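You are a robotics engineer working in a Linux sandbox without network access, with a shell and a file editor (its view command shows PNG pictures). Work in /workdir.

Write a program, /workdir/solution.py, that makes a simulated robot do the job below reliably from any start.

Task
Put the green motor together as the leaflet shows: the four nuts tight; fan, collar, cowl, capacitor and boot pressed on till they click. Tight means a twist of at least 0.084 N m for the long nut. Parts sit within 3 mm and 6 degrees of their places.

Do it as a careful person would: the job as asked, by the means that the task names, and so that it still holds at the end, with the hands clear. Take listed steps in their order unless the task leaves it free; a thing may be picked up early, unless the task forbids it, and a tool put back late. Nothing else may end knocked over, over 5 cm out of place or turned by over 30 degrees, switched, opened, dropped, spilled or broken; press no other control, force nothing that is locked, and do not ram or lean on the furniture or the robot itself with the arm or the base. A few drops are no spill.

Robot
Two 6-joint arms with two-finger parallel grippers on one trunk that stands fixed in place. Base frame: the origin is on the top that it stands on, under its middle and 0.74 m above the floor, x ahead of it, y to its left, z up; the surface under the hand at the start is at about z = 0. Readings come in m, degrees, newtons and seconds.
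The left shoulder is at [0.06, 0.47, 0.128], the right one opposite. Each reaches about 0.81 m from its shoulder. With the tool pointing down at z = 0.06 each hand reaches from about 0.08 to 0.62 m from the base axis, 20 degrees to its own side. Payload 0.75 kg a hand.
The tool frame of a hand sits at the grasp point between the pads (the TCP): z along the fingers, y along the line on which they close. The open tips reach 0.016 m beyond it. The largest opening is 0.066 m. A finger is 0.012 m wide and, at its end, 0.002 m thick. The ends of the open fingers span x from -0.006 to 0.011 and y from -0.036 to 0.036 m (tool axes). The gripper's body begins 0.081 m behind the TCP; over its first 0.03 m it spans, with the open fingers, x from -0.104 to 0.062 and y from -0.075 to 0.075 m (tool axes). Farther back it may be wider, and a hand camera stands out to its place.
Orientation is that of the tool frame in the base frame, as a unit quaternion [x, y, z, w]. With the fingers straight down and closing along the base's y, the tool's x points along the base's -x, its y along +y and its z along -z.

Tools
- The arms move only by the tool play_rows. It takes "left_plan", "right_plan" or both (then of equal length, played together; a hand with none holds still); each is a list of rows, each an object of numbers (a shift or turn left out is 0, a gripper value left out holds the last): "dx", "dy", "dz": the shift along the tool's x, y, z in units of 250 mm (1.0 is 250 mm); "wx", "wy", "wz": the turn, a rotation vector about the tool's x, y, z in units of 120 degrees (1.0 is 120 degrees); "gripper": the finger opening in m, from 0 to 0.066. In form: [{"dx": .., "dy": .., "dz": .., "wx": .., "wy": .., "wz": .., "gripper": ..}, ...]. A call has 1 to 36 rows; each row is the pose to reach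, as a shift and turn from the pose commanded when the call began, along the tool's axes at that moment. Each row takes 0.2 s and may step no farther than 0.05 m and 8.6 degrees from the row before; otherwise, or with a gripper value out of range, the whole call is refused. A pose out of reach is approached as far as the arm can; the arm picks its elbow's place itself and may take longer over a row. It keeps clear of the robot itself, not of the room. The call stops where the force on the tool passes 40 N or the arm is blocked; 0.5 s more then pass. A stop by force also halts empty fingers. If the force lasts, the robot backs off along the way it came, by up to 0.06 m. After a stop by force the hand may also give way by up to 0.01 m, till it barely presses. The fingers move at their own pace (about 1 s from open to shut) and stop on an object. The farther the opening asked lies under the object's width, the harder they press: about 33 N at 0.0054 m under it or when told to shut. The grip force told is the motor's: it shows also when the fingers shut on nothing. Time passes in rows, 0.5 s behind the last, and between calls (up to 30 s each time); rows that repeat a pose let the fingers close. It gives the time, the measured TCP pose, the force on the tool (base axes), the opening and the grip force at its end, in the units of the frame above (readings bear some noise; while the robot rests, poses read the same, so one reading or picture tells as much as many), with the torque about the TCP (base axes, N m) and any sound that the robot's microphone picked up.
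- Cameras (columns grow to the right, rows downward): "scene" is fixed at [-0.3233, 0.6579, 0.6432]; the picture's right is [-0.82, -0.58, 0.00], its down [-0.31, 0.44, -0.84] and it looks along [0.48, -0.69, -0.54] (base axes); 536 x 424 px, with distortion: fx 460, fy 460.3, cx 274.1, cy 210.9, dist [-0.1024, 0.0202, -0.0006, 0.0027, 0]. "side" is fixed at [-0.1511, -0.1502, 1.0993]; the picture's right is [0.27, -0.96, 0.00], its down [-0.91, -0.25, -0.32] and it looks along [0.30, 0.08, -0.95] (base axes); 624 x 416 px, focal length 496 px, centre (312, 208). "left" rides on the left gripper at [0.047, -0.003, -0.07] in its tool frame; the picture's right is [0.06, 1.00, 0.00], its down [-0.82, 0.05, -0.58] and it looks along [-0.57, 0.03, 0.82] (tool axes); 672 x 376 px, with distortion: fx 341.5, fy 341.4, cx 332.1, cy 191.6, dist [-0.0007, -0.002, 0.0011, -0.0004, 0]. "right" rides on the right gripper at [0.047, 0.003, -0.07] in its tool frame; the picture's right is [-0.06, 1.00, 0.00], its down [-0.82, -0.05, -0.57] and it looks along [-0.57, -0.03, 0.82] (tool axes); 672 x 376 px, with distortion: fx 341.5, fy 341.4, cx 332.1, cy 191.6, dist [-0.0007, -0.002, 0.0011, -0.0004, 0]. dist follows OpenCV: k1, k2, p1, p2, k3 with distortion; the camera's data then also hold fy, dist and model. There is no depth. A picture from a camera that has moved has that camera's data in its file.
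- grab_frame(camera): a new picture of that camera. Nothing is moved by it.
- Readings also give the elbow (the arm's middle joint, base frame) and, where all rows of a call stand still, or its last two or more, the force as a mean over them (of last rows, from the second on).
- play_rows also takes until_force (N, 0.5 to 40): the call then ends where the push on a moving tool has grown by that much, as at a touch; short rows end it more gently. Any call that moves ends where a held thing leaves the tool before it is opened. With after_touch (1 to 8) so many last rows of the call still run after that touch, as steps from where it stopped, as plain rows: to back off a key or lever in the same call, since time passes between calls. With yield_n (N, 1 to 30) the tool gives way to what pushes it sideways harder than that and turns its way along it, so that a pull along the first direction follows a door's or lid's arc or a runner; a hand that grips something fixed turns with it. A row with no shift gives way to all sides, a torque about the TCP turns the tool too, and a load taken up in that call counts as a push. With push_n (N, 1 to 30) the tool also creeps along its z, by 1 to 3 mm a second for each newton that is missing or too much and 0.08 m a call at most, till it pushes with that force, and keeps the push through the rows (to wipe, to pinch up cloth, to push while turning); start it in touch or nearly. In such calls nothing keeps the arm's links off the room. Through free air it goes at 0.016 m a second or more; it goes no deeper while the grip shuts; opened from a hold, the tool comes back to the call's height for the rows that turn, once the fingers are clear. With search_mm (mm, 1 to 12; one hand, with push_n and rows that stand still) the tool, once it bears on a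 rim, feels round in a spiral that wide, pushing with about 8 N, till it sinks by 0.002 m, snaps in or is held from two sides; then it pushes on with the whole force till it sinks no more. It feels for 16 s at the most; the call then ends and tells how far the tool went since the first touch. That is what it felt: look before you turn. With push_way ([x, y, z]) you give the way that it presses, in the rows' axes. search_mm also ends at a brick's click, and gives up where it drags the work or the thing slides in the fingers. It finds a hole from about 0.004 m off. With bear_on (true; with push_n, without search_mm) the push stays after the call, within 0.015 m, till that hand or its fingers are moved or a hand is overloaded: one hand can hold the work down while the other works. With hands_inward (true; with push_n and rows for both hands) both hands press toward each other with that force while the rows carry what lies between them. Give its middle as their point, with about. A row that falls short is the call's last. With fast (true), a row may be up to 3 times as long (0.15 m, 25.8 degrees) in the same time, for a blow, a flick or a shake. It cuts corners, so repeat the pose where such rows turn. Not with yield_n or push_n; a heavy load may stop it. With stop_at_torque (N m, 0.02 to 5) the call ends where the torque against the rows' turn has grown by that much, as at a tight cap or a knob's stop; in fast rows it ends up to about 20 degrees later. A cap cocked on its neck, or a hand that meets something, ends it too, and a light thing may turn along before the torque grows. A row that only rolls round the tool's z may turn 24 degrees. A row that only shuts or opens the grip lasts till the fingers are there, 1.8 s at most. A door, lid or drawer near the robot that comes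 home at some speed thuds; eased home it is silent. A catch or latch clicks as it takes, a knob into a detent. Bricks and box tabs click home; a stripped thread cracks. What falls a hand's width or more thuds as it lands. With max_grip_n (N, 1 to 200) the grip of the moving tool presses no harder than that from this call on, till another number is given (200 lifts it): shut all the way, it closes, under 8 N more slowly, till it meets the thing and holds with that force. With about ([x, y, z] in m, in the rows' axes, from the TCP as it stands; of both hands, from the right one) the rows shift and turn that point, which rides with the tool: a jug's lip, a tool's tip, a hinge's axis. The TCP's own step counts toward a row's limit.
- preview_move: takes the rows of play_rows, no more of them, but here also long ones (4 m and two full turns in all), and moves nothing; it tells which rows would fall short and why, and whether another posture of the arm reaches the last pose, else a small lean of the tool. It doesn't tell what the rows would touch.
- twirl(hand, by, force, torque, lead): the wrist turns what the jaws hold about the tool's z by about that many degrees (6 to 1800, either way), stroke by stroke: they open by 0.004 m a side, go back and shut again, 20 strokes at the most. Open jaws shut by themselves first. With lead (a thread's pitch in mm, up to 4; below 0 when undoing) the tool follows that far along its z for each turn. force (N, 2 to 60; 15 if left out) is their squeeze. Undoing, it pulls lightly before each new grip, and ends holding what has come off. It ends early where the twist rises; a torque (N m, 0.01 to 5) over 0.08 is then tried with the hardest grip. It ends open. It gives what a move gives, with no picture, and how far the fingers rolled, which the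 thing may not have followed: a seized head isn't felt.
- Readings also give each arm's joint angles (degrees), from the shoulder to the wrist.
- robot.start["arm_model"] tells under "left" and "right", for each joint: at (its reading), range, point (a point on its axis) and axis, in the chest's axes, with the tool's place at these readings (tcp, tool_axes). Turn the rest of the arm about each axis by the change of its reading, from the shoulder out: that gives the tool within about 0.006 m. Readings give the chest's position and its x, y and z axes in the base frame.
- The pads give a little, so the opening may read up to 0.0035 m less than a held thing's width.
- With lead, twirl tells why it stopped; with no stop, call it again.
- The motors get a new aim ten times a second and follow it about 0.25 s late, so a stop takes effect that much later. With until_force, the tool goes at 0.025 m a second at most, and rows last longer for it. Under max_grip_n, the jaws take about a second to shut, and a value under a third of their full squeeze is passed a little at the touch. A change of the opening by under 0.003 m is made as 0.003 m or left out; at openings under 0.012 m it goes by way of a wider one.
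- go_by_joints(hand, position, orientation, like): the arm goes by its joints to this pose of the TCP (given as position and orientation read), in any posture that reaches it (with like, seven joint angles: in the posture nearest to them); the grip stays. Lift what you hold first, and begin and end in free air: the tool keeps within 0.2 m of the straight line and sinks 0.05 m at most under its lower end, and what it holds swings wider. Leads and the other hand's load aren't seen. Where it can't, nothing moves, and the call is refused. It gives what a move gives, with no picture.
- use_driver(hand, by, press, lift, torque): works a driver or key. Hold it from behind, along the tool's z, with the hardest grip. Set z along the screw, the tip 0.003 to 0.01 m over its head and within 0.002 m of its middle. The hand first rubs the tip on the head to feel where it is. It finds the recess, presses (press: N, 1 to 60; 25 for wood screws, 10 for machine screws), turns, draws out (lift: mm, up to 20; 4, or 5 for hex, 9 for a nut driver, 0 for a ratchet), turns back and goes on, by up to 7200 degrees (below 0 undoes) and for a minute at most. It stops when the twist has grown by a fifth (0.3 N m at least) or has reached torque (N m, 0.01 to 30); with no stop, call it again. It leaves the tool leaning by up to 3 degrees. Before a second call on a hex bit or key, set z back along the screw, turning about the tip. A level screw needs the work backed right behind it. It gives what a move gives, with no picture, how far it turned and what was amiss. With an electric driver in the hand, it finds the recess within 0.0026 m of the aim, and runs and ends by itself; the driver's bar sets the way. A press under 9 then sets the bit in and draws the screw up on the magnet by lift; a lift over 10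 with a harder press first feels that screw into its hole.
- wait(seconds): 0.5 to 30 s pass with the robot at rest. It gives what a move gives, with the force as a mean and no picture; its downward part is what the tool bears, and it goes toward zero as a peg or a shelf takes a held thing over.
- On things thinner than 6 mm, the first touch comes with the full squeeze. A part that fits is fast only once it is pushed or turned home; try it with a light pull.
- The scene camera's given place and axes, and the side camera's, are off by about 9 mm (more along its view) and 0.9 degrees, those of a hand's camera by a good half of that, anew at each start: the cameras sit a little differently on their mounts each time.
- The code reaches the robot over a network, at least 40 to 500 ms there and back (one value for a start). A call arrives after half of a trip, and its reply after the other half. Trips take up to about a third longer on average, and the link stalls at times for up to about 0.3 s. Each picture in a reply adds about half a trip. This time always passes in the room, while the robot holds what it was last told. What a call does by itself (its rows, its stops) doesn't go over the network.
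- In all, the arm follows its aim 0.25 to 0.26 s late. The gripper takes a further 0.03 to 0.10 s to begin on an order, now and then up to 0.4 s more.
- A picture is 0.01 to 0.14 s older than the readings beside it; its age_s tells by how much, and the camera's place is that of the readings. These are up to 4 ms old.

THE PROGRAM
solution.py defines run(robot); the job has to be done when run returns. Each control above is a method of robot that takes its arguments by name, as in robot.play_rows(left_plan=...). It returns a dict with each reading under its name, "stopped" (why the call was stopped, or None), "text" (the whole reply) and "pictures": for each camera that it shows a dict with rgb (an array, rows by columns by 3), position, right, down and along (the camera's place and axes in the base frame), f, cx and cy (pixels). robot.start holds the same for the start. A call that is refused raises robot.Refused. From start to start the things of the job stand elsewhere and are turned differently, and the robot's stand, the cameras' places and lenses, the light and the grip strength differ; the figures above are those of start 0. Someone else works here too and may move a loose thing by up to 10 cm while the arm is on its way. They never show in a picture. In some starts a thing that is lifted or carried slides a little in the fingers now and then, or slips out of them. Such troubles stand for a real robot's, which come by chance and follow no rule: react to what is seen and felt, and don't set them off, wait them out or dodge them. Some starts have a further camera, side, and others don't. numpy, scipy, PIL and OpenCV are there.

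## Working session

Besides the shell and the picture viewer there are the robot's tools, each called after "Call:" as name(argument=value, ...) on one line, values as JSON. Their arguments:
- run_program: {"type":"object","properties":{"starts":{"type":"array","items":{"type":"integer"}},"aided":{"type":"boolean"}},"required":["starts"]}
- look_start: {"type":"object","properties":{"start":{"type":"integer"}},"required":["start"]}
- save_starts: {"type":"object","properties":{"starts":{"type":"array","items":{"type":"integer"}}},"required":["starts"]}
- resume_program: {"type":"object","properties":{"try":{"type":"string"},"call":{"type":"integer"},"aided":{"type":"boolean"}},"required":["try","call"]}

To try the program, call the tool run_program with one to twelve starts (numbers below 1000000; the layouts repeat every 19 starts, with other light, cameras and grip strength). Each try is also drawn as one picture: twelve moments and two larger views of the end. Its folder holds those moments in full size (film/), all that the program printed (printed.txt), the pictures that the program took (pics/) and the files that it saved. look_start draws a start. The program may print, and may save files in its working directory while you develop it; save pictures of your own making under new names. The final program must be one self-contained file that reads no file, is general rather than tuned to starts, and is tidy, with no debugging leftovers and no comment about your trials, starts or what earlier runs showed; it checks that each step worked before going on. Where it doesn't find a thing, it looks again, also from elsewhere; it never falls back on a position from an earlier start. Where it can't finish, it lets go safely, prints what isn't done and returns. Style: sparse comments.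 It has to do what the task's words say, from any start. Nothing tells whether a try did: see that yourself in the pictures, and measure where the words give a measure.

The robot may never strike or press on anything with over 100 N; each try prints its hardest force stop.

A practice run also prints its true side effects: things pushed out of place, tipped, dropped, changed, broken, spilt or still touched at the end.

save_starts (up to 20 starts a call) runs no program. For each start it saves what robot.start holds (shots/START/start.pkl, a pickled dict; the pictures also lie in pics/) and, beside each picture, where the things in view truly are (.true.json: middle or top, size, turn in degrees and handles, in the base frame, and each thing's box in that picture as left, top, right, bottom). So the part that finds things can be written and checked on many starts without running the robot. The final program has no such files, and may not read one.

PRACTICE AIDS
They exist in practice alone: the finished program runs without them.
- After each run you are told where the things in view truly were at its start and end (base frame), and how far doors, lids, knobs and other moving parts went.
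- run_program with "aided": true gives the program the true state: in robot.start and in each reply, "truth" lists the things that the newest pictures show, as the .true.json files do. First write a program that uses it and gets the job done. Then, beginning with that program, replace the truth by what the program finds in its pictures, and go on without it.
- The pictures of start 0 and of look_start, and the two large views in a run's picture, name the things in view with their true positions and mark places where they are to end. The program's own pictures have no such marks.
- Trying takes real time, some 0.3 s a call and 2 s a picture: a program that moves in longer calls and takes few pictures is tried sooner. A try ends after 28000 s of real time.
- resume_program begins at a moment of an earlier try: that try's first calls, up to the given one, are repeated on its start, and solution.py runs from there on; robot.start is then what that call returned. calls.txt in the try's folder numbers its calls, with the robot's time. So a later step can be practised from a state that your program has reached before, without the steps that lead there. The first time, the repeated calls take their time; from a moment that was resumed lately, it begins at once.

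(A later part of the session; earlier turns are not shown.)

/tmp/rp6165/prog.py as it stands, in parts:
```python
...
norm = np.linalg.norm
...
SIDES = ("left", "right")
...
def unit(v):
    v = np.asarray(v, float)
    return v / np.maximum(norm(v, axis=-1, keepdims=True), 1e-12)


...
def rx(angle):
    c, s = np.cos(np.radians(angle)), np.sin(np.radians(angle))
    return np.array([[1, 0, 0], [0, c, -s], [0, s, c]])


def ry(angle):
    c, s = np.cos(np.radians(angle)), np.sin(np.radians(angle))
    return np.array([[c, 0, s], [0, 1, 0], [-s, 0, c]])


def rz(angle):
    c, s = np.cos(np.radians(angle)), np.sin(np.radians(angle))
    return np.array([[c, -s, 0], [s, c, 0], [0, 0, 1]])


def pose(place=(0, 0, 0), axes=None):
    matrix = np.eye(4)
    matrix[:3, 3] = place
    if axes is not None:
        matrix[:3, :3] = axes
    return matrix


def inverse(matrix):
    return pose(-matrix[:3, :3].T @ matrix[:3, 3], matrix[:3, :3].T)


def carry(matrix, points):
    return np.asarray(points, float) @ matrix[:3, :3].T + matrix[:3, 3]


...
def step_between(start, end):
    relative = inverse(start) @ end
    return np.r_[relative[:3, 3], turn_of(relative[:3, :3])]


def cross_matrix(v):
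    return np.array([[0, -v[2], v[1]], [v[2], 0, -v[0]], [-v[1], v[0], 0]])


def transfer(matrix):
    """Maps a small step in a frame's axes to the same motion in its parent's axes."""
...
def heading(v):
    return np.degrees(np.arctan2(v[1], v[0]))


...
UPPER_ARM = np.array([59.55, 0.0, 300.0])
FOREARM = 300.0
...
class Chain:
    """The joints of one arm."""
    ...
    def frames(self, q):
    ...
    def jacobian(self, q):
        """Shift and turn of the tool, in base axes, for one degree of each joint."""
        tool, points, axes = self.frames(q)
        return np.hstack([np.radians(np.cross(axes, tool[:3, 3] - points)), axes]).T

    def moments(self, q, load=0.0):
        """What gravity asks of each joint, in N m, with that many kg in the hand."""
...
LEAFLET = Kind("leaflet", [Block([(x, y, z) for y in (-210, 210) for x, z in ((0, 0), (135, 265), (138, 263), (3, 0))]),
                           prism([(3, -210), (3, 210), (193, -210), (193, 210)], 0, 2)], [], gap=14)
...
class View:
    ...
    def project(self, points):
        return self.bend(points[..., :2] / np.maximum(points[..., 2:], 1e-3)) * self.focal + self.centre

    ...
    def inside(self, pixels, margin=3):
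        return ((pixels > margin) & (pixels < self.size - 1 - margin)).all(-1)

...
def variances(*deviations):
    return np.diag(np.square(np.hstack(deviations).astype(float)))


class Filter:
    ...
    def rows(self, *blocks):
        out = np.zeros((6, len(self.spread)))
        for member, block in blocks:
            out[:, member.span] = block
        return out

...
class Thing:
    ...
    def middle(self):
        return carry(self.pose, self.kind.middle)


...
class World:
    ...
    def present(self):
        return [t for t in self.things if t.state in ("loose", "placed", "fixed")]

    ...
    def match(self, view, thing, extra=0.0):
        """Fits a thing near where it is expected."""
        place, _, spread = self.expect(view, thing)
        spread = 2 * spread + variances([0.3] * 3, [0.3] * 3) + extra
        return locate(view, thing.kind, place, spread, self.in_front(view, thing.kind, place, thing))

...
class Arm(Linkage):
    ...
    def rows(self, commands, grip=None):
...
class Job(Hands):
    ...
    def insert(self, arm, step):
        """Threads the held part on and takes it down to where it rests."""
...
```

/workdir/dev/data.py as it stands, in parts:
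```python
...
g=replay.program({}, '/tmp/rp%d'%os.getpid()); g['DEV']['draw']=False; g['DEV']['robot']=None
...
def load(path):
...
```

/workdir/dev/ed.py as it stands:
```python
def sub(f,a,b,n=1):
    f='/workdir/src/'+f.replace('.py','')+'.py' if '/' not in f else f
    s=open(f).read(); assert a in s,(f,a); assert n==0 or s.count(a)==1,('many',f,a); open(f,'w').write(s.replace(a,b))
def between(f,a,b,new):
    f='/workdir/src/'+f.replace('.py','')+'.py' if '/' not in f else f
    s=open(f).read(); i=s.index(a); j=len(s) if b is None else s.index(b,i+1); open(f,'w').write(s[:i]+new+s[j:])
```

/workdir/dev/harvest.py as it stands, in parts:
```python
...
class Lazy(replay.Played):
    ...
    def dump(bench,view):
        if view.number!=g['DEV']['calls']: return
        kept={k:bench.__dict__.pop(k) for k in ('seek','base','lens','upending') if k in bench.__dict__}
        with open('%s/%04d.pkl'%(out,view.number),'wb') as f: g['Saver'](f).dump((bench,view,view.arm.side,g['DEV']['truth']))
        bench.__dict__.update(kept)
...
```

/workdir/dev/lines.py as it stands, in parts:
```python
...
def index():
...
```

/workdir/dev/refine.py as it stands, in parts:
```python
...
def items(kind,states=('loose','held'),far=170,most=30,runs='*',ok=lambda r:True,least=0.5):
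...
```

```bash
cd /workdir; export OMP_NUM_THREADS=1 OPENBLAS_NUM_THREADS=1; cat > dev/k1.py <<'E'
"""bearings of things with known true places, per view"""
import sys; sys.path.insert(0,'/workdir/dev')
from lines import *
for run in sys.argv[1:]:
    out=[]
    for f in sorted(glob.glob('/workdir/data/%s/*.pkl'%run)):
        try: b,v,tr=load(f)
        except Exception: continue
        w=b.world; obs=[]
        if not b.housing: continue
        H=b.housing.pose[:2,3]
        for t in w.present():
            if t.missed or t.kind is LEAFLET or t.kind.name in('rotor','cup','block'): continue
            c=carry(inverse(v.camera),t.middle); size=t.kind.size*341/norm(c)
            if c[2]<20 or size<9 or not v.inside(v.project(c),-size): continue
            if t is not b.housing:
                X=[x for x in tr if x['name']==t.kind.name and norm(x['at']-t.middle)<9]
                if t.state!='loose' or not X: continue
            fit=w.match(v,t,variances([1.5]*3,[0.4]*3))
            if fit.score<0.7 or fit.count<25: continue
            if t is b.housing:
                if fit.share>0.25: obs.append(('housing',H,fit.place,fit.information,fit.pull))
            elif fit.share>0.6: obs.append((t.kind.name,np.r_[X[0]['at'][:2],t.middle[2]],carry(fit.place,t.kind.middle),None,None))
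        a=v.arm; out.append(dict(n=v.number,side=a.side,q=a.q,way=a.way,load=a.load,mount=a.mount,errors=a.errors,shoulder=a.chain.shoulder,obs=obs))
    pickle.dump(out,open('/workdir/data/k_%s.pk'%run,'wb')); print(run,len(out),sum(len(o['obs']) for o in out),flush=True)
E
(timeout 570 python dev/k1.py 023_start38 023_start39 023_start40 021_start13 021_start15 021_start16 021_start17 > /tmp/k1.txt 2>&1 &); timeout 570 python dev/k1.py 023_start41 023_start42 023_start43 021_start18 021_start19 021_start20 021_start21; sleep 5; cat /tmp/k1.txt
```

```text
023_start41 64 112
023_start42 92 139
023_start43 64 108
021_start18 185 213
021_start19 159 240
021_start20 165 283
021_start21 146 182
023_start38 69 74
023_start39 108 159
023_start40 46 95
021_start13 159 220
021_start15 186 136
021_start16 166 107
021_start17 158 137
```

```bash
cd /workdir; export OMP_NUM_THREADS=1 OPENBLAS_NUM_THREADS=1; cat > dev/k2.py <<'E'
import sys; sys.path.insert(0,'/workdir/dev')
from data import *
def prep(run):
    V=[v for v in pickle.load(open(run,'rb')) if v['obs']]
    last={s:[v for v in V if v['side']==s][-1] for s in SIDES}; keys={}; R=[]
    for v in V:
        s=SIDES.index(v['side']); ch=Chain(v['shoulder'],s==0); L=last[v['side']]; q=v['q']
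        m=ch.moments(q,v['load']); q0=q+L['errors'][:6]+L['errors'][6:12]*m
        tool=ch.tool(q0); cam=tool@L['mount']; back=inverse(cam)
        J=transfer(inverse(L['mount']))@np.kron(np.eye(2),tool[:3,:3].T)@ch.jacobian(q0)
        A,y,K=[],[],[]
        for name,at,place,info,pull in v['obs']:
            if name=='housing':
                at=min(((140,-20),(190,-20),(190,-70)),key=lambda h:norm(np.array(h)-at)); P=back@pose((*at,0))
                w,U=np.linalg.eigh(info@np.linalg.inv(np.eye(6)+variances([.25]*3,[.15]*3)@info)); W=(U*np.sqrt(w.clip(0))).T
                r=W@step_between(P,place); a=W@-transfer(inverse(P)); t=W[:,[0,1,5]]*[.3,.3,.3]
            else:
                c=carry(back,at); u=unit(c); B=np.linalg.svd(u[None])[2][1:]/(0.25+norm(c)/341*0.35)
                r=B@(unit(place)*norm(c)-c); a=-B@np.c_[np.eye(3),-np.radians(cross_matrix(c))]; t=B@back[:3,:3]*[.35,.35,.2]
            k=keys.setdefault((name,*np.round(at[:2])),len(keys)); A.append(a); y.append(r); K.append((k,t))
        R.append(dict(v,s=s,ch=ch,m=m,J=J,A=np.vstack(A),y=np.concatenate(y),K=K,tool=tool,e0=L['errors']))
    return R,len(keys)
def evidence(R,nk,feat,wander,verbose=False):
    """-2 log likelihood; feat(v) gives (6 x n) joint features and prior sigmas"""
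    n=feat(R[0]).shape[1]; N=2*(n+6)+3*nk; Hh=np.eye(N); g=np.zeros(N); c=0; rows=[]
    for v in R:
        F=feat(v); X=np.zeros((len(v['y']),N)); o=v['s']*(n+6)
        X[:,o:o+n]=v['A']@v['J']@F; X[:,o+n:o+n+6]=v['A']*[.5,.5,.5,.25,.25,.25]; i=0
        for k,t in v['K']: X[i:i+len(t),2*(n+6)+3*k:2*(n+6)+3*k+3]=t; i+=len(t)
        y=v['y']+v['A']@v['J']@(v['e0'][:6]+v['e0'][6:12]*v['m'])
        G=v['A']@v['J']*wander; C=np.eye(len(y))+G@G.T; Lc=np.linalg.cholesky(C); X=np.linalg.solve(Lc,X); y=np.linalg.solve(Lc,y)
        Hh+=X.T@X; g+=X.T@y; c+=y@y+2*np.log(np.diag(Lc)).sum(); rows.append((X,y))
    x=np.linalg.solve(Hh,g); 
    if verbose: return x[:n],x[n+6:2*n+6],[((y-X@x)**2).sum()/len(y) for X,y in rows]
    return c-g@x+np.linalg.slogdet(Hh)[1]
base=lambda v:np.hstack([np.diag([1.5,1.5,1.5,3,3,2]),np.diag([.01,.06,.06,.3,.3,.1])*v['m']])
W0=np.array([.06,.08,.08,.1,.1,.1])
D=[prep(f) for f in sorted(glob.glob('/workdir/data/k_*.pk'))]
def total(extra=None,wander=W0,b=base):
    f=(lambda v:np.hstack([b(v),extra(v)])) if extra else b
    return np.array([evidence(R,nk,f,wander) for R,nk in D])
E
cat > /tmp/t9.py <<'E'
import sys; sys.path.insert(0,'/workdir/dev')
from k2 import *
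E0=total(); print(E0.round(0),[sum(len(v['y']) for v in R) for R,_ in D])
e=np.eye(6)
def show(n,*a,**k): d=total(*a,**k)-E0; print('%-22s %6.0f'%(n,d.sum()),d.round(0).astype(int))
for j in range(1,6):
    for t0 in (0.02,0.1): show('backlash %d %.2f'%(j,t0),lambda v:0.3*np.tanh(v['m'][j]/t0)*e[:,[j]])
for j in range(6): show('way %d'%j,lambda v:0.1*v['way'][j]*e[:,[j]])
for j in range(6): show('scale %d'%j,lambda v:0.3*v['q'][j]/57*e[:,[j]])
for j in range(6): show('sin2 %d'%j,lambda v:0.2*e[:,[j]]*[np.sin(np.radians(2*v['q'][j])),np.cos(np.radians(2*v['q'][j]))])
for s in (0.5,1.5,2): show('wander %.1f'%s,wander=W0*s)
E
timeout 570 python /tmp/t9.py
```

```text
[89662. 87448.   819. 88068.  1673. 89250. 88433.  1185.   544.   854.   627.   751.   655.   636.] [572, 428, 326, 418, 510, 652, 698, 568, 220, 370, 262, 316, 338, 292]
backlash 1 0.02             1 [0 0 0 0 0 0 0 0 0 0 0 0 0 0]
backlash 1 0.10             1 [0 0 0 0 0 0 0 0 0 0 0 0 0 0]
backlash 2 0.02             1 [0 0 0 0 0 0 0 0 0 0 0 0 0 0]
backlash 2 0.10             1 [0 0 0 0 0 0 0 0 0 0 0 0 0 0]
backlash 3 0.02            -1 [  4 -42   1   0   2   5   6   6  -2   6  -2   6   2   7]
backlash 3 0.10            14 [  4 -12   3  -9   4   5  -3   4   0   4   1   4   2   6]
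backlash 4 0.02            46 [  0   3   5   7   1 -11   7   7   1   6   5   6   4   5]
backlash 4 0.10            34 [-1  3  2  5  2 -7  6  6  0  5  3  4  4  3]
backlash 5 0.02            -0 [0 0 0 0 0 0 0 0 0 0 0 0 0 0]
backlash 5 0.10            -0 [0 0 0 0 0 0 0 0 0 0 0 0 0 0]
way 0                      20 [  4 -10   4 -10  -9   7   6   2   5   5   2   4   6   5]
way 1                      35 [ 5  1  5  1  5  3  6 -1  3  4  0  2  2  0]
way 2                      44 [ 4 -3  4  4 -5 -1  7  6  5  5  3  6  6  4]
way 3                     -19 [  4 -16   2  -6  -6 -15   7  -2   3   3   2   4   5  -3]
way 4                      -9 [  2 -45   4   5  -4   5   6   1   2   4   4   3   2   2]
way 5                     -78 [  1 -70   2  -9   1  -4 -11   3   2   2   2  -1   1   3]
scale 0                  -593 [-130  -73  -17  -34 -213    0  -15  -22  -40    3  -20  -10    1  -22]
scale 1                   -19 [-2  0  0 -3 -4 -1 -2 -3  0  0 -2  1 -3  1]
scale 2                   -26 [-10 -32   1  -1   1   2  -2   0   3   3   1   4   4  -1]
scale 3                   -27 [-10 -13   1  -9   2  -1  -2   2   1   1  -2   2   0   1]
scale 4                   -64 [ -2 -33  -2  -9  -7  -1  -7  -6  -2   2   0   4  -2   1]
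scale 5                   -59 [ -1 -27   3 -46   0  -5   4   5   0   5   3  -8   7   1]
sin2 0                   -730 [-136 -123  -23  -70 -247    0  -15  -27  -36    5  -18  -18    2  -24]
sin2 1                    -38 [ -3 -17   1  -9  -5   3  -4  -3  -2   1  -5   2   0   2]
sin2 2                    -28 [-11 -50   0   2   3   9  -2   6   1   5   2   3   6  -2]
sin2 3                    -51 [ -8 -29   1 -20   1  -1  -3   1   1   1  -2   3   1   3]
sin2 4                   -134 [-32 -42  -4 -13 -33   2 -10  -6  -1   1   1   4  -2   1]
sin2 5                   -121 [ -6 -40   5 -70   4 -17 -21   1   1   4   4   1   7   6]
wander 0.5               3356 [756 693  27 648 408 501 206   6  39  43  23  44 -59  23]
wander 1.5              -1723 [-430 -508   25 -496 -119 -263 -159   60   14   20   18   12   77   26]
wander 2.0              -2777 [-692 -898   64 -926 -130 -430 -296  134   41   61   43   40  150   60]
```

```bash
cd /workdir; export OMP_NUM_THREADS=1 OPENBLAS_NUM_THREADS=1; python - <<'E'
import sys; sys.path.insert(0,'/workdir/dev')
from ed import *
sub('/workdir/dev/k2.py',"at=min(((140,-20),(190,-20),(190,-70)),key=lambda h:norm(np.array(h)-at));","at=np.round((HH-(140,-20))/50)*50+(140,-20);")
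sub('/workdir/dev/k2.py',"    last={s:","    HH=[o[1] for v in V for o in v['obs'] if o[0]=='housing'][-1]; print(run[-14:-3],HH,end='; ')\n    last={s:")
sub('/workdir/dev/k2.py',"X[:,o:o+n]=v['A']@v['J']@F;","X[:,o:o+n]=v['A']@F;")
sub('/workdir/dev/k2.py',"base=lambda v:np.hstack(","base=lambda v:v['J']@np.hstack(")
sub('/workdir/dev/k2.py',"tool=tool,","tool=tool,cam=cam,B=transfer(back@pose(v['shoulder'])),fr=ch.frames(q0),")
E
cat > /tmp/t9.py <<'E'
import sys; sys.path.insert(0,'/workdir/dev')
from k2 import *
E0=total(); print(); print(E0.round(0),[sum(len(v['y']) for v in R) for R,_ in D])
e=np.eye(6)
def show(n,*a,**k): d=total(*a,**k)-E0; print('%-22s %6.0f'%(n,d.sum()),d.round(0).astype(int))
for j in range(6): show('base %d'%j,lambda v:v['B'][:,[j]]*(2 if j<3 else 0.3))
for j in range(6): show('scale %d'%j,lambda v:0.3*v['q'][j]/57*v['J'][:,[j]])
for j in range(6): show('sin1 %d'%j,lambda v:0.4*v['J'][:,[j]]*[np.sin(np.radians(v['q'][j])),np.cos(np.radians(v['q'][j]))])
for j in range(6): show('sin2 %d'%j,lambda v:0.2*v['J'][:,[j]]*[np.sin(np.radians(2*v['q'][j])),np.cos(np.radians(2*v['q'][j]))])
for j in (3,4): show('backlash %d'%j,lambda v:0.3*np.tanh(v['m'][j]/.05)*v['J'][:,[j]])
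for j in range(6): show('way %d'%j,lambda v:0.1*v['way'][j]*v['J'][:,[j]])
for s in (0.5,1.5,2): show('wander %.1f'%s,wander=W0*s)
E
timeout 570 python /tmp/t9.py
```

```text
021_start13 [142.88 -18.88]; 021_start15 [183.6  -70.63]; 021_start16 [138.53 -18.95]; 021_start17 [143.98 -19.27]; 021_start18 [146.83 -20.33]; 021_start19 [143.45 -22.41]; 021_start20 [138.86 -19.12]; 021_start21 [190.18 -17.68]; 023_start38 [143.29 -22.47]; 023_start39 [137.27 -17.97]; 023_start40 [189.17 -17.97]; 023_start41 [192.03 -19.18]; 023_start42 [140.1 -21.5]; 023_start43 [142.13 -21.03]; 
[89662. 87448.   819. 88068.  1673. 89250. 88433.  1185.   544.   854.   627.   751.   655.   636.] [572, 428, 326, 418, 510, 652, 698, 568, 220, 370, 262, 316, 338, 292]
base 0                  -3291 [-997 -169 -115 -593 -610 -322    0  -95  -29 -206  -30  -74   -1  -50]
base 1                   -513 [-140  -83  -17  -24 -122  -18    4  -34  -46    2  -15   -2   -6  -14]
base 2                   -138 [ -4  -9   3 -56 -11 -26 -25  -7   3   2   0  -2  -7   1]
base 3                   -247 [-91 -44  -6  -5 -74  -7 -11   2  -3   1   1  -8  -4   2]
base 4                   -999 [ -28 -120  -60  -28 -308  -45 -163  -73   -8    1  -10  -81  -14  -62]
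base 5                      1 [0 0 0 0 0 0 0 0 0 0 0 0 0 0]
scale 0                  -593 [-130  -73  -17  -34 -213    0  -15  -22  -40    3  -20  -10    1  -22]
scale 1                   -19 [-2  0  0 -3 -4 -1 -2 -3  0  0 -2  1 -3  1]
scale 2                   -26 [-10 -32   1  -1   1   2  -2   0   3   3   1   4   4  -1]
scale 3                   -27 [-10 -13   1  -9   2  -1  -2   2   1   1  -2   2   0   1]
scale 4                   -64 [ -2 -33  -2  -9  -7  -1  -7  -6  -2   2   0   4  -2   1]
scale 5                   -59 [ -1 -27   3 -46   0  -5   4   5   0   5   3  -8   7   1]
sin1 0                   -659 [-141  -91  -19  -50 -226    0  -16  -24  -41    4  -19  -13    2  -25]
sin1 1                    -35 [ -2 -13   0  -5  -5   1  -3  -3  -1   1  -4   1  -2   1]
sin1 2                    -37 [-14 -51   0   1   2   6  -2   4   2   5   1   4   5  -1]
sin1 3                    -41 [-11 -22   1 -15   2  -1  -3   1   2   1  -2   3   1   2]
sin1 4                    -99 [-17 -38  -3 -13 -20   1  -9  -6  -2   2   1   4  -1   2]
sin1 5                   -109 [  4 -44   4 -61   1 -27 -16   7   3   4   6  -7  11   6]
sin2 0                   -730 [-136 -123  -23  -70 -247    0  -15  -27  -36    5  -18  -18    2  -24]
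sin2 1                    -38 [ -3 -17   1  -9  -5   3  -4  -3  -2   1  -5   2   0   2]
sin2 2                    -28 [-11 -50   0   2   3   9  -2   6   1   5   2   3   6  -2]
sin2 3                    -51 [ -8 -29   1 -20   1  -1  -3   1   1   1  -2   3   1   3]
sin2 4                   -134 [-32 -42  -4 -13 -33   2 -10  -6  -1   1   1   4  -2   1]
sin2 5                   -121 [ -6 -40   5 -70   4 -17 -21   1   1   4   4   1   7   6]
backlash 3                 12 [  4 -26   3  -2   5   6  -2   5  -1   5  -1   5   3   6]
backlash 4                 38 [ -2   2   3   7   1 -11   7   7   1   6   4   5   4   4]
way 0                      20 [  4 -10   4 -10  -9   7   6   2   5   5   2   4   6   5]
way 1                      35 [ 5  1  5  1  5  3  6 -1  3  4  0  2  2  0]
way 2                      44 [ 4 -3  4  4 -5 -1  7  6  5  5  3  6  6  4]
way 3                     -19 [  4 -16   2  -6  -6 -15   7  -2   3   3   2   4   5  -3]
way 4                      -9 [  2 -45   4   5  -4   5   6   1   2   4   4   3   2   2]
way 5                     -78 [  1 -70   2  -9   1  -4 -11   3   2   2   2  -1   1   3]
wander 0.5               3356 [756 693  27 648 408 501 206   6  39  43  23  44 -59  23]
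wander 1.5              -1723 [-430 -508   25 -496 -119 -263 -159   60   14   20   18   12   77   26]
wander 2.0              -2777 [-692 -898   64 -926 -130 -430 -296  134   41   61   43   40  150   60]
```

```bash
cd /workdir; export OMP_NUM_THREADS=1 OPENBLAS_NUM_THREADS=1; cat >> dev/k2.py <<'E'
full=lambda v:np.hstack([base(v),v['B']*[4,4,2,.3,.3,.01]])
for i,(R,nk) in enumerate(D):
    for it in range(6):
        c=np.array(evidence(R,nk,full,W0,True)[2])
        if c.max()<12: break
        print('drop',i,R[c.argmax()]['n'],round(c.max()),[o[0] for o in R[c.argmax()]['obs']],end='; '); R.pop(c.argmax())
print()
E
cat > /tmp/t10.py <<'E'
import sys; sys.path.insert(0,'/workdir/dev')
from k2 import *
for R,nk in D:
    l,r,c=evidence(R,nk,full,W0,True); s=np.array([4,4,2,.3,.3]); print((l[12:17]*s).round(1),(r[12:17]*s).round(1),round(np.mean(c),2),round(np.mean(evidence(R,nk,base,W0,True)[2]),2),(l[:6]*[1.5,1.5,1.5,3,3,2]).round(1),(r[:6]*[1.5,1.5,1.5,3,3,2]).round(1))
E
python /tmp/t10.py | tail -15; python /tmp/t9.py | tail -36 | cut -c1-130
```

```text
021_start13 [142.88 -18.88]; 021_start15 [183.6  -70.63]; 021_start16 [138.53 -18.95]; 021_start17 [143.98 -19.27]; 021_start18 [146.83 -20.33]; 021_start19 [143.45 -22.41]; 021_start20 [138.86 -19.12]; 021_start21 [190.18 -17.68]; 023_start38 [143.29 -22.47]; 023_start39 [137.27 -17.97]; 023_start40 [189.17 -17.97]; 023_start41 [192.03 -19.18]; 023_start42 [140.1 -21.5]; 023_start43 [142.13 -21.03]; drop 0 500 15 ['end shield', 'housing']; drop 0 68 17 ['end shield', 'slinger', 'nut', 'nut', 'housing']; drop 0 284 19 ['nut', 'nut', 'housing']; drop 0 102 18 ['nut', 'housing']; drop 0 25 16 ['housing']; drop 0 350 16 ['nut', 'nut', 'nut', 'housing']; drop 1 197 26 ['end shield', 'housing']; drop 1 136 18 ['end shield',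 'housing']; drop 1 263 18 ['end shield', 'housing']; drop 1 312 19 ['capacitor', 'housing']; drop 1 320 24 ['capacitor', 'housing']; drop 1 369 23 ['housing']; drop 3 28 17 ['cowl', 'slinger', 'housing']; drop 3 172 18 ['cowl', 'fan', 'nut', 'nut', 'housing']; drop 3 66 23 ['end shield', 'slinger', 'nut']; drop 3 93 23 ['boot']; drop 3 86 21 ['boot', 'slinger']; drop 3 88 19 ['slinger', 'housing']; drop 5 344 20 ['bearing', 'housing']; drop 6 12 15 ['housing']; drop 6 10 14 ['housing']; drop 6 520 15 ['dust seal', 'housing']; drop 6 536 15 ['housing']; drop 6 8 15 ['housing']; drop 6 549 16 ['nut', 'housing']; 
[ 4.8 -4.4  0.9  0.5  0.7] [-13.8   2.2  -0.2   0.1  -0.5] 3.48 4.91 [ 0.8 -0.4 -0.1 -2.7  0.7 -3.9] [-0.4  0.7 -0.5 -2.7 -1.7  0.1]
[10.  -0.  -4.5  0.   0.5] [-1.7  0.9 -0.   1.5 -1. ] 8.0 8.16 [ 2.3  0.1 -0.4 -2.9  0.4 -2.3] [-1.5  0.7  1.  -0.3  2.   0.2]
[ 6.3 -0.5 -0.5  0.1  0.5] [-0.8 -0.9  0.2  0.1  0.6] 0.31 0.85 [-0.1 -0.7  0.1  0.1  1.8  3. ] [-0.1 -0.3  0.2  0.2 -0.5 -0.2]
[7.6 5.6 1.1 0.6 0.9] [-15.3  -0.7  -3.4   0.3  -0.4] 8.02 7.93 [ 0.9  0.6 -0.2  1.4 -1.7 -1.5] [-2.6 -0.4 -0.5  2.1  0.1  1. ]
[-8.1  1.1 -0.5  0.   0.6] [-3.4 -1.3 -0.7  0.2 -0.2] 0.25 1.56 [-0.3 -0.4 -0.4  1.  -1.7 -0.3] [-0.2  0.8  0.1  0.7 -1.5 -0.6]
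[-1.  -1.  -3.3 -0.3  0.1] [-6.   2.9 -3.4 -0.1  0.2] 2.73 3.2 [-0.9 -0.   0.4  3.8 -1.  -2.6] [ 0.2 -0.3  0.  -2.6 -0.2  0.7]
[ 3.2 -2.5  0.1  0.7  1.2] [ 1.3 -1.4 -3.2  0.5 -0.1] 3.02 3.14 [ 0.1 -1.8  1.1  1.  -0.8 -1.2] [-1.  -0.9  0.4  1.6  1.7  0.8]
[ 2.7 -1.9 -2.2  0.3 -0.1] [-2.7 -2.  -1.1  0.1  0.4] 0.44 0.8 [ 0.  -0.5  0.1 -0.3  1.3  1.8] [-0.4 -0.1 -0.1  1.4 -0.7  2.4]
[-4.   3.3  1.  -0.  -0.2] [-0.7  2.8 -0.4 -0.3  0.4] 0.3 0.71 [-1.2  0.7  0.1  4.  -1.3 -1.4] [ 1.  -0.7  0.4 -2.8 -0.8 -0.2]
[ 1.  -0.4  0.3 -0.1  0.2] [ 5.9 -1.5 -1.1  0.1  0.2] 0.22 0.72 [-0.3 -0.7  0.6  1.7 -1.1 -0.4] [-0.6 -0.   0.1  1.9  2.   0.1]
[ 3.  -1.5  0.8 -0.   0. ] [-2.  -2.1  1.7  0.1  0.3] 0.52 0.79 [ 0.1  0.3  0.4 -0.4  0.8  2. ] [-0.4 -0.5  0.3  1.5 -1.2  2.3]
[-6.1 -1.8  0.3 -0.2  0.5] [ 2.4 -1.5  0.4  0.1  0.5] 0.37 0.8 [ 0.8  0.2  0.2 -2.8 -2.  -0.6] [-0.2 -0.2 -0.   0.6  0.6 -2.4]
[-0.1  1.7 -1.6 -0.1  0.4] [ 0.9 -0.5  0.7 -0.3 -0. ] 0.23 0.34 [-1.  -0.7  0.5  3.2 -0.2 -1.4] [-0.4 -0.5  0.6  1.5 -0.6 -1. ]
[-7.2  0.1  1.3 -0.1  0.7] [-0.5  1.  -0.6 -0.2  0.5] 0.25 0.68 [-0.1 -0.4  0.3 -0.1 -2.7  0.3] [ 0.4 -0.5  0.  -1.3 -0.2  1.5]
[88837. 86377.   819. 87284.  1673. 89089. 87747.  1185.   544.   854.   627.   751.   655.   636.] [514, 382, 326, 374, 510, 644,
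base 0                  -3765 [-1224  -188  -115  -795  -610  -337   -13   -95   -29  -206   -30   -74    -1   -50]
base 1                   -543 [-182  -72  -17  -15 -122  -19   -1  -34  -46    2  -15   -2   -6  -14]
base 2                   -159 [ -4  -7   3 -76 -11 -29 -25  -7   3   2   0  -2  -7   1]
base 3                   -296 [-110  -81   -6    0  -74   -7  -10    2   -3    1    1   -8   -4    2]
base 4                  -1034 [ -43 -131  -60  -42 -308  -45 -159  -73   -8    1  -10  -81  -14  -62]
base 5                      1 [0 0 0 0 0 0 0 0 0 0 0 0 0 0]
scale 0                  -586 [-142  -74  -17  -19 -213   -1  -10  -22  -40    3  -20  -10    1  -22]
scale 1                   -29 [-5 -1  0 -9 -4 -1 -2 -3  0  0 -2  1 -3  1]
scale 2                   -62 [-13 -60   1  -7   1   2   0   0   3   3   1   4   4  -1]
scale 3                   -31 [-14 -11   1 -11   2  -1  -2   2   1   1  -2   2   0   1]
scale 4                   -86 [ -5 -50  -2 -14  -7  -1  -6  -6  -2   2   0   4  -2   1]
scale 5                  -105 [-23 -24   3 -72   0  -6   4   5   0   5   3  -8   7   1]
sin1 0                   -665 [-167  -89  -19  -36 -226   -1  -11  -24  -41    4  -19  -13    2  -25]
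sin1 1                    -57 [ -7 -24   0 -13  -5   1  -3  -3  -1   1  -4   1  -2   1]
sin1 2                    -74 [-17 -79   0  -7   2   6   0   4   2   5   1   4   5  -1]
sin1 3                    -49 [-16 -24   1 -17   2  -1  -3   1   2   1  -2   3   1   2]
sin1 4                   -133 [-33 -52  -3 -18 -20   1  -9  -6  -2   2   1   4  -1   2]
sin1 5                   -172 [-12 -67   4 -76   1 -30 -21   7   3   4   6  -7  11   6]
sin2 0                   -741 [-167 -115  -23  -61 -247   -1  -11  -27  -36    5  -18  -18    2  -24]
sin2 1                    -65 [ -7 -32   1 -18  -5   3  -3  -3  -2   1  -5   2   0   2]
sin2 2                    -57 [-14 -70   0  -6   3   9  -1   6   1   5   2   3   6  -2]
sin2 3                    -62 [-13 -33   1 -21   1  -1  -3   1   1   1  -2   3   1   3]
sin2 4                   -181 [-64 -53  -4 -18 -33   2 -10  -6  -1   1   1   4  -2   1]
sin2 5                   -192 [-19 -90   5 -67   4 -17 -30   1   1   4   4   1   7   6]
backlash 3                 -8 [  2 -39   3  -8   5   6   0   5  -1   5  -1   5   3   6]
backlash 4                 35 [ -3   3   3   6   1 -11   5   7   1   6   4   5   4   4]
way 0                      -8 [  2 -28   4 -16  -9   7   5   2   5   5   2   4   6   5]
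way 1                      20 [  4 -12   5   0   5   4   6  -1   3   4   0   2   2   0]
way 2                      43 [ 4 -3  4  4 -5 -2  8  6  5  5  3  6  6  4]
way 3                     -41 [  5 -31   2 -17  -6 -13   6  -2   3   3   2   4   5  -3]
way 4                     -52 [ -6 -76   4   5  -4   5   2   1   2   4   4   3   2   2]
way 5                    -124 [ -9 -99   2 -20   1  -5  -6   3   2   2   2  -1   1   3]
wander 0.5               4034 [943 940  27 856 408 521 221   6  39  43  23  44 -59  23]
wander 1.5              -2389 [-628 -777   25 -664 -119 -281 -171   60   14   20   18   12   77   26]
wander 2.0              -4060 [-1068 -1432    64 -1248  -130  -463  -314   134    41    61    43    40   150    60]
```

```bash
cd /workdir; export OMP_NUM_THREADS=1 OPENBLAS_NUM_THREADS=1; cat > /tmp/t11.py <<'E'
import pickle,numpy as np,glob
np.set_printoptions(precision=1,suppress=True,linewidth=200)
import sys; sys.path.insert(0,'/workdir/dev')
from data import *
for r in ('021_start13','021_start15','021_start16','021_start17'):
    b,v,tr=load(sorted(glob.glob('data/%s/*.pkl'%r))[30]); print(r,b.housing.pose[:3,3],heading(b.housing.pose[:,0]),[ (a.chain.shoulder) for a in b.arms])
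d=pickle.load(open('shots/0/start.pkl','rb')); 
for s in range(0,19):
    try: d=pickle.load(open('shots/%d/start.pkl'%s,'rb'))
    except: continue
    m=d['arm_model']; print(s,d['chest position'],np.array(d['chest axes'])[0],[m[k]['joints'][0]['point'] if 'joints' in m[k] else list(m[k].items())[0] for k in ('left','right')])
E
python /tmp/t11.py | cut -c1-260; grep -h "housing" shots/13/pics/*scene*.true.json | head -3 | cut -c1-300; ls shots/13/pics
```

```text
021_start13 [139.62 -18.78   0.01] 90.02677591927969 [array([ 60.2, 470.1, 128. ]), array([  60.2, -469.9,  128. ])]
021_start15 [181.96 -73.18   0.07] 89.00413281634151 [array([ 60.1, 470.1, 128. ]), array([  60.1, -469.9,  128. ])]
021_start16 [135.13 -19.68   0.04] -0.09661410618579283 [array([ 60.1, 470. , 128.1]), array([  60.1, -470. ,  128.1])]
021_start17 [142.92 -21.5    0.14] 89.46049894585575 [array([ 59.9, 470. , 128. ]), array([  59.9, -470. ,  128. ])]
0 [0.0, -0.0001, 0.1281] [1. 0. 0.] [('at', [28.93, -22.41, 0.0, 97.71, 0.06, 105.61, 28.92]), ('at', [-0.07, -19.06, 0.0, 91.0, 0.1, 109.03, 0.07])]
1 [-0.0, 0.0, 0.1279] [ 1. -0.  0.] [('at', [28.23, -14.68, 0.0, 86.54, -0.04, 109.11, 28.16]), ('at', [62.95, 42.66, 0.0, 16.01, 0.06, 122.55, 62.4])]
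2 [-0.0001, 0.0, 0.1279] [1. 0. 0.] [('at', [25.78, -11.83, 0.0, 95.49, 0.02, 97.42, 25.64]), ('at', [0.16, -19.04, 0.0, 91.0, -0.09, 109.0, -0.29])]
3 [-0.0001, 0.0001, 0.128] [1. 0. 0.] [('at', [14.1, -2.48, 0.0, 85.58, -0.05, 98.05, 14.02]), ('at', [0.23, -19.07, 0.0, 91.07, -0.1, 108.99, 0.2])]
4 [-0.0001, -0.0, 0.1279] [1. 0. 0.] [('at', [20.11, -15.42, 0.0, 78.0, 0.03, 118.43, 20.03]), ('at', [0.17, -19.05, 0.0, 91.02, -0.09, 109.03, 0.05])]
5 [0.0001, -0.0001, 0.128] [1. 0. 0.] [('at', [18.62, -19.06, 0.0, 84.87, -0.12, 115.17, 18.47]), ('at', [0.04, -19.07, 0.0, 91.1, -0.03, 109.02, -0.34])]
6 [-0.0, -0.0, 0.1281] [1. 0. 0.] [('at', [35.86, -12.22, 0.0, 84.65, 0.13, 108.55, 35.8]), ('at', [0.26, -19.01, 0.0, 90.96, -0.14, 109.02, -0.26])]
7 [0.0002, -0.0001, 0.1278] [ 1. -0.  0.] [('at', [32.63, -3.93, 0.0, 87.27, 0.01, 97.83, 32.46]), ('at', [62.17, 31.45, 0.0, 36.74, 0.14, 113.08, 61.67])]
8 [0.0, 0.0, 0.1281] [1. 0. 0.] [('at', [15.81, -9.02, 0.0, 92.69, 0.05, 97.47, 15.82]), ('at', [0.12, -19.04, 0.0, 90.99, -0.06, 108.99, 0.31])]
9 [-0.0001, -0.0, 0.128] [1. 0. 0.] [('at', [9.26, -7.04, 0.0, 83.0, -0.06, 105.18, 9.2]), ('at', [-0.03, -19.04, 0.0, 91.02, 0.04, 109.02, 0.26])]
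10 [-0.0, -0.0001, 0.128] [1. 0. 0.] [('at', [49.32, 1.67, 0.0, 80.76, 0.14, 98.72, 49.01]), ('at', [0.0, -19.03, 0.0, 90.96, 0.0, 109.0, 0.23])]
11 [-0.0, -0.0001, 0.1279] [1. 0. 0.] [('at', [22.99, -14.98, 0.0, 98.56, -0.04, 97.53, 22.89]), ('at', [-0.28, -19.02, 0.0, 91.08, 0.06, 108.97, 0.19])]
12 [0.0, -0.0001, 0.1279] [1. 0. 0.] [('at', [26.28, -11.05, 0.0, 79.24, 0.05, 112.92, 26.34]), ('at', [0.14, -19.09, 0.0, 91.0, -0.1, 109.03, -0.28])]
13 [0.0002, 0.0001, 0.128] [1. 0. 0.] [('at', [20.46, -9.16, 0.0, 87.69, -0.01, 102.68, 20.34]), ('at', [-0.08, -19.05, 0.0, 91.03, 0.08, 109.0, 0.22])]
14 [-0.0001, 0.0, 0.128] [ 1. -0.  0.] [('at', [36.19, -8.44, 0.0, 78.01, 0.11, 111.45, 36.28]), ('at', [62.95, 41.8, 0.0, 17.68, 0.11, 121.76, 62.44])]
15 [0.0001, 0.0001, 0.128] [ 1. -0.  0.] [('at', [36.42, -7.32, 0.0, 76.08, 0.05, 112.33, 36.31]), ('at', [62.71, 37.42, 0.0, 26.05, 0.15, 117.81, 62.26])]
16 [0.0001, 0.0, 0.1281] [1. 0. 0.] [('at', [35.55, -14.61, 0.0, 84.03, -0.06, 111.6, 35.41]), ('at', [0.25, -19.05, 0.0, 91.07, -0.11, 109.02, -0.16])]
17 [-0.0001, 0.0, 0.128] [1. 0. 0.] [('at', [23.86, -12.62, 0.0, 82.97, 0.08, 110.78, 23.83]), ('at', [0.12, -19.05, 0.0, 91.02, -0.11, 109.02, -0.39])]
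18 [-0.0001, -0.0002, 0.1278] [1. 0. 0.] [('at', [-1.24, -12.04, 0.0, 84.78, -0.12, 108.3, -1.37]), ('at', [0.31, -19.03, 0.0, 91.07, -0.09, 109.0, 0.03])]
000_left.json
000_left.png
000_left.true.json
000_right.json
000_right.png
000_right.true.json
000_scene.json
000_scene.png
000_scene.true.json
000_side.json
000_side.png
000_side.true.json
```

```bash
cd /workdir; export OMP_NUM_THREADS=1 OPENBLAS_NUM_THREADS=1; python - <<'E'
import sys; sys.path.insert(0,'/workdir/dev')
from ed import *
sub('/workdir/dev/k2.py',"P=back@pose((*at,0))","P=back@pose((*at,0),rz(90*round(heading((cam@place)[:,0])/90)))")
sub('/workdir/dev/k2.py',"tool=tool,cam=cam,","tool=tool,cam=cam,L=[transfer(back@f) for f in links(ch,q0)],")
sub('/workdir/dev/k2.py',"def prep(run):","""def links(ch,q):
    m=ch.sign; w=rz(m*q[0]); u=w@ry(q[1]); el=ch.shoulder+u@UPPER_ARM; fa=w@ry(q[1]+q[2]-90); wr=el+FOREARM*fa[:,0]; tw=fa@rx(m*q[3]); h=tw@ry(q[4])
    return [pose(ch.shoulder),pose(ch.shoulder,w),pose(el,u),pose(wr,fa),pose(wr,tw),pose(wr,h)]
def prep(run):""")
E
cat > /tmp/t9.py <<'E'
import sys; sys.path.insert(0,'/workdir/dev')
from k2 import *
b=base; S=np.zeros((6,6)); chosen=[]
def mk(S): return lambda v:np.hstack([base(v)]+[v['L'][i][:,[j]]*S[i,j] for i in range(6) for j in range(6) if S[i,j]])
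for it in range(5):
    E0=total(b=mk(S)); res=[]
    for i in range(6):
        for j in range(6):
            if not S[i,j]:
                T=S.copy(); T[i,j]=3 if j<3 else 0.3; res.append((round((total(b=mk(T))-E0).sum()),i,j))
    res.sort(); print(round(E0.sum()),res[:8],flush=True); _,i,j=res[0]; S[i,j]=3 if j<3 else 0.3
E
timeout 570 python /tmp/t9.py | tail -6 | cut -c1-200
```

```text
021_start13 [142.88 -18.88]; 021_start15 [183.6  -70.63]; 021_start16 [138.53 -18.95]; 021_start17 [143.98 -19.27]; 021_start18 [146.83 -20.33]; 021_start19 [143.45 -22.41]; 021_start20 [138.86 -19.12
14601 [(-2736, 0, 0), (-1175, 2, 3), (-950, 1, 1), (-950, 2, 1), (-950, 3, 1), (-934, 0, 4), (-620, 1, 3), (-550, 4, 1)]
11864 [(-506, 0, 4), (-400, 1, 3), (-293, 0, 1), (-167, 3, 5), (-155, 2, 3), (-129, 4, 5), (-99, 0, 3), (-64, 5, 5)]
11358 [(-270, 0, 1), (-80, 0, 3), (-22, 2, 5), (-22, 3, 0), (-22, 4, 0), (-21, 1, 3), (-10, 0, 2), (-10, 1, 2)]
11088 [(-8, 3, 0), (-8, 4, 0), (-3, 0, 3), (0, 2, 5), (0, 3, 3), (0, 4, 3), (0, 4, 4), (0, 5, 3)]
11081 [(-3, 0, 3), (0, 3, 3), (0, 4, 3), (0, 4, 4), (0, 5, 3), (0, 5, 4), (1, 0, 5), (1, 1, 4)]
```

```bash
cd /workdir; export OMP_NUM_THREADS=1 OPENBLAS_NUM_THREADS=1; python - <<'E'
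import sys; sys.path.insert(0,'/workdir/dev')
from ed import *
f='/workdir/dev/k2.py'
sub(f,"def evidence(R,nk,feat,wander,verbose=False):","SH=np.array([3,3,1,.2,.4,.4])\ndef evidence(R,nk,feat,wander,verbose=False):")
sub(f,"N=2*(n+6)+3*nk;","N=2*(n+6)+3*nk+6;")
sub(f,"; i=0\n","; i=0; X[:,-6:]=v['A']@transfer(inverse(v['cam']))*SH\n")
sub(f,"for X,y in rows]\n    return","for X,y in rows],x[-6:]*SH\n    return")
sub(f,"print(run[-14:-3],HH,end='; ')","pass")
E
cat > /tmp/t9.py <<'E'
import sys; sys.path.insert(0,'/workdir/dev')
from k2 import *
for R,nk in D:
    l,r,c,s=evidence(R,nk,base,W0,True); print(s.round(2),round(np.mean(c),2),(l[6:12]*[.01,.06,.06,.3,.3,.1]).round(2),(r[6:12]*[.01,.06,.06,.3,.3,.1]).round(2))
S=np.zeros((6,6))
def mk(S): return lambda v:np.hstack([base(v)]+[v['L'][i][:,[j]]*S[i,j] for i in range(6) for j in range(6) if S[i,j]])
E0=total(); res=[]
for i in range(6):
    for j in range(6):
        T=S.copy(); T[i,j]=2 if j<3 else 0.2; res.append((round((total(b=mk(T))-E0).sum()),i,j))
res.sort(); print(round(E0.sum()),res[:8],flush=True)
for s in (0.1,0.25,0.5,0.75,1.5): print('wander',s,round((total(wander=W0*s)-E0).sum()))
for j in range(6):
    k=SH[j]; SH[j]=1e-4; print('without',j,round((total()-E0).sum())); SH[j]=k
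E0=total(wander=W0*.4)
for j in range(6): print('way',j,round((total(lambda v:0.05*v['way'][j]*v['J'][:,[j]],wander=W0*.4)-E0).sum()),'backlash',round((total(lambda v:0.1*np.tanh(v['m'][j]/.05)*v['J'][:,[j]],wander=W0*.4)-E0).sum()),'scale',round((total(lambda v:0.1*v['q'][j]/57*v['J'][:,[j]],wander=W0*.4)-E0).sum()))
E
timeout 570 python /tmp/t9.py | cut -c1-200
```

```text
[-2.57 -0.17  0.28  0.03  0.01 -0.48] 0.4 [ 0.   -0.02 -0.01  0.02 -0.02 -0.  ] [ 0.   -0.05  0.01 -0.29 -0.2  -0.  ]
[ 4.73 -1.98 -0.28  0.04  0.12  0.86] 0.44 [ 0.   -0.02 -0.02  0.05  0.13  0.  ] [ 0.   -0.01 -0.02  0.07 -0.05 -0.  ]
[ 1.58 -0.31  0.21 -0.01  0.61 -0.45] 0.31 [ 0.    0.02 -0.04 -0.    0.07 -0.  ] [ 0.   -0.01 -0.03  0.06  0.11 -0.  ]
[-3.8  -0.93 -0.14  0.22  0.06  0.03] 0.51 [ 0.    0.   -0.    0.07 -0.1   0.  ] [ 0.   -0.03 -0.01  0.1  -0.04 -0.  ]
[-6.57 -0.35 -0.48  0.08  0.08  0.45] 0.38 [ 0.    0.01  0.01 -0.03  0.09  0.  ] [ 0.   -0.02 -0.03 -0.15 -0.04 -0.  ]
[-2.71  2.12 -0.67  0.02  0.12 -0.01] 0.4 [ 0.    0.   -0.01 -0.03  0.17 -0.  ] [ 0.   -0.   -0.04  0.05  0.16 -0.  ]
[ 1.48 -1.48 -0.91  0.05  0.53  0.39] 0.34 [ 0.    0.03 -0.03  0.15  0.12  0.  ] [ 0.   -0.01 -0.11  0.09  0.17 -0.  ]
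[-0.47 -1.22 -1.21  0.06  0.16 -0.39] 0.48 [ 0.   -0.01 -0.03  0.31  0.23  0.  ] [ 0.   -0.02 -0.07 -0.06  0.16 -0.  ]
[-2.34  2.48  0.    0.01  0.09  0.15] 0.39 [ 0.   -0.04 -0.06 -0.05 -0.06 -0.  ] [ 0.   -0.01 -0.02  0.23  0.05 -0.  ]
[ 3.13 -1.55 -0.2   0.09  0.22  0.28] 0.22 [ 0.    0.02  0.01  0.05  0.05 -0.  ] [ 0.   -0.01 -0.07 -0.07  0.01 -0.  ]
[-0.04 -1.44  1.02  0.03  0.18 -0.31] 0.54 [ 0.   -0.03 -0.04  0.22  0.07 -0.  ] [ 0.    0.02 -0.01  0.28  0.14 -0.  ]
[-2.98 -2.12  0.76 -0.    0.58  0.51] 0.38 [ 0.   -0.02 -0.08 -0.21  0.18 -0.  ] [ 0.   -0.01 -0.04 -0.08  0.07 -0.  ]
[-0.15 -0.56 -0.41 -0.22  0.2   0.09] 0.26 [ 0.    0.02 -0.06  0.17  0.22  0.  ] [ 0.    0.01  0.02  0.31 -0.06  0.  ]
[-4.79  0.55  0.67  0.03  0.58  0.4 ] 0.27 [ 0.   -0.04  0.01  0.02  0.12 -0.  ] [ 0.    0.   -0.02  0.11  0.12  0.  ]
11341 [(-175, 0, 4), (-128, 1, 3), (-94, 0, 1), (-62, 0, 3), (-36, 3, 5), (-30, 2, 5), (-15, 3, 4), (-14, 2, 3)]
wander 0.1 -930
wander 0.25 -1277
wander 0.5 -1194
wander 0.75 -657
wander 1.5 1317
without 0 1156
without 1 135
without 2 4
without 3 1
without 4 316
without 5 1099
way 0 46 backlash 0 scale -158
way 1 35 backlash 0 scale -9
way 2 54 backlash 0 scale 2
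way 3 30 backlash 16 scale 1
way 4 29 backlash 30 scale -11
way 5 10 backlash 0 scale 16
```

```bash
cd /workdir; export OMP_NUM_THREADS=1 OPENBLAS_NUM_THREADS=1; cat > /tmp/t9.py <<'E'
import sys; sys.path.insert(0,'/workdir/dev')
from k2 import *
SH[:]=1e-4
BS=np.array([4,2,.7,.12,.35,1e-3]); SG=np.array([.01,.06,.06,.3,.3,.1]); OF=np.array([1.5,1.5,1.5,3,3,2])
b=lambda v:np.hstack([v['J']*OF,v['J']*SG*v['m'],v['B']*BS])
W=W0*.3; P=[]
for R,nk in D:
    l,r,c,s=evidence(R,nk,b,W,True); P+=[l*np.r_[OF,SG,BS],r*np.r_[OF,SG,BS]]; print(P[-2][12:17].round(2),P[-1][12:17].round(2),round(np.mean(c),2),P[-2][:6].round(1),P[-1][:6].round(1))
P=np.array(P); print('mean',P.mean(0).round(2)); print('sd',P.std(0).round(2))
E0=total(b=b,wander=W); print(E0.sum())
for s in (0.05,0.15,0.5): print('wander',s,round((total(b=b,wander=W0*s)-E0).sum()))
S=np.zeros((6,6)); res=[]
for i in range(1,6):
    for j in range(6): res.append((round((total(lambda v:v['L'][i][:,[j]]*(1.5 if j<3 else .15),b=b,wander=W)-E0).sum()),i,j))
print(sorted(res)[:6])
for j in range(6): print('way',j,round((total(lambda v:0.05*v['way'][j]*v['J'][:,[j]],b=b,wander=W)-E0).sum()),'backlash',round((total(lambda v:0.1*np.tanh(v['m'][j]/.05)*v['J'][:,[j]],b=b,wander=W)-E0).sum()),'scale',round((total(lambda v:0.1*v['q'][j]/57*v['J'][:,[j]],b=b,wander=W)-E0).sum()))
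for name,A in (('BS',BS),('SG',SG)):
    for j in range(6):
        k=A[j]; o=[]
        for s in (0.01,0.5,2): A[j]=k*s; o.append(round((total(b=b,wander=W)-E0).sum()))
        A[j]=k; print(name,j,o,end='; ')
E
timeout 570 python /tmp/t9.py | cut -c1-420
```

```text
[ 1.64 -2.16 -0.45  0.09  0.08] [-6.98  1.24 -0.45  0.06 -0.06] 0.47 [ 0.7  0.1 -0.3 -2.5  0.9 -2.4] [ 0.8  0.6 -0.5 -2.7 -1.5 -0.7]
[-1.85 -1.8  -0.54  0.02  0.31] [11.56 -1.22 -0.18  0.14 -0.08] 0.76 [ 0.8  0.2 -0.2 -2.4 -0.1 -0.6] [ 0.2 -0.   0.5 -0.6  2.7 -1. ]
[ 6.2  -0.41 -0.21  0.02  0.45] [-1.42 -0.14 -0.06  0.04  0.69] 0.52 [-0.1 -0.5  0.1  0.1  1.7  3. ] [-0.1 -0.6  0.5  0.2 -0.5 -0.2]
[-4.48 -0.08  0.42 -0.06 -0.34] [-2.47 -1.78 -0.79  0.08  0.41] 0.67 [-0.9 -0.   0.7  2.3 -1.4 -0.1] [-0.7 -0.3 -0.   2.2 -0.6  0.1]
[-8.34  1.09 -0.21  0.02  0.54] [-3.48 -1.14 -0.6   0.12 -0.19] 0.42 [-0.4 -0.3 -0.4  1.  -1.8 -0.3] [-0.2  0.5  0.2  0.7 -1.6 -0.6]
[-3.84  1.67 -0.96  0.05 -0.33] [-2.34  2.22 -0.77 -0.05  0.28] 0.66 [-1.2 -0.2  0.2  4.  -1.1 -1.5] [ 0.9 -0.1  0.2 -2.8 -0.6 -0.2]
[-0.53  0.76 -0.55  0.07  0.54] [ 5.98 -2.7  -0.48  0.1   0.36] 0.48 [-0.4 -0.8  0.5  1.5 -1.  -0.1] [-0.5  0.   0.   1.8  1.9  0.3]
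[ 2.95 -0.88 -1.01  0.14 -0.08] [-2.57 -1.95 -0.6   0.    0.46] 0.74 [ 0.1 -0.1 -0.  -0.3  1.1  1.9] [-0.4 -0.1 -0.1  1.4 -0.7  2.4]
[-4.28  3.31  0.43  0.04 -0.26] [-0.92  2.29 -0.29 -0.14  0.43] 0.52 [-1.3  0.6  0.2  4.  -1.3 -1.4] [ 1.  -0.5  0.3 -2.7 -0.8 -0.2]
[-0.35 -0.04  0.06 -0.01  0.43] [ 5.92 -1.7  -0.54  0.01  0.17] 0.34 [-0.4 -0.7  0.5  1.5 -1.  -0.5] [-0.6  0.   0.1  1.9  1.9  0.1]
[ 3.21 -0.71  0.42  0.    0.07] [-2.15 -1.96  0.61 -0.03  0.3 ] 0.76 [ 0.1  0.3  0.4 -0.4  0.8  2. ] [-0.4 -0.7  0.2  1.5 -1.   2.3]
[-5.91 -1.94  0.23 -0.06  0.52] [ 2.24 -1.37  0.24  0.02  0.61] 0.57 [ 0.8  0.1  0.3 -2.9 -2.  -0.5] [-0.2 -0.3  0.   0.6  0.7 -2.4]
[-0.22  1.59 -1.04 -0.09  0.39] [ 0.97 -0.78  0.61 -0.11 -0.06] 0.43 [-1.  -0.7  0.5  3.2 -0.3 -1.3] [-0.4 -0.4  0.6  1.5 -0.7 -1. ]
[-6.81  0.37  0.61 -0.03  0.65] [-0.59  0.78 -0.17 -0.12  0.46] 0.41 [-0.  -0.6  0.3 -0.1 -2.6  0.4] [ 0.4 -0.4  0.  -1.3 -0.3  1.5]
mean [-0.12 -0.17  0.17  0.38 -0.32 -0.03  0.   -0.01 -0.03  0.04  0.06 -0.   -0.67 -0.27 -0.22  0.01  0.24  0.  ]
sd [0.63 0.39 0.3  2.01 1.3  1.35 0.   0.02 0.03 0.18 0.11 0.   4.44 1.56 0.5  0.08 0.3  0.  ]
9456.838001044747
wander 0.05 391
wander 0.15 176
wander 0.5 231
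[(-47, 3, 0), (-47, 4, 0), (-38, 3, 4), (-33, 3, 2), (-27, 2, 5), (-17, 1, 0)]
way 0 40 backlash 0 scale -15
way 1 38 backlash 0 scale -9
way 2 48 backlash 0 scale 3
way 3 32 backlash 21 scale 1
way 4 35 backlash 33 scale -12
way 5 2 backlash 0 scale 9
BS 0 [4092, 65, 12]; BS 1 [446, 13, 24]; BS 2 [17, 9, 3]; BS 3 [8, 5, -2]; BS 4 [727, 54, 10]; BS 5 [0, 0, 0]; SG 0 [0, 0, 0]; SG 1 [-13, -28, 36]; SG 2 [42, 3, 19]; SG 3 [8, -4, 21]; SG 4 [-13, -19, 32]; SG 5 [0, 0, 0]; 
```

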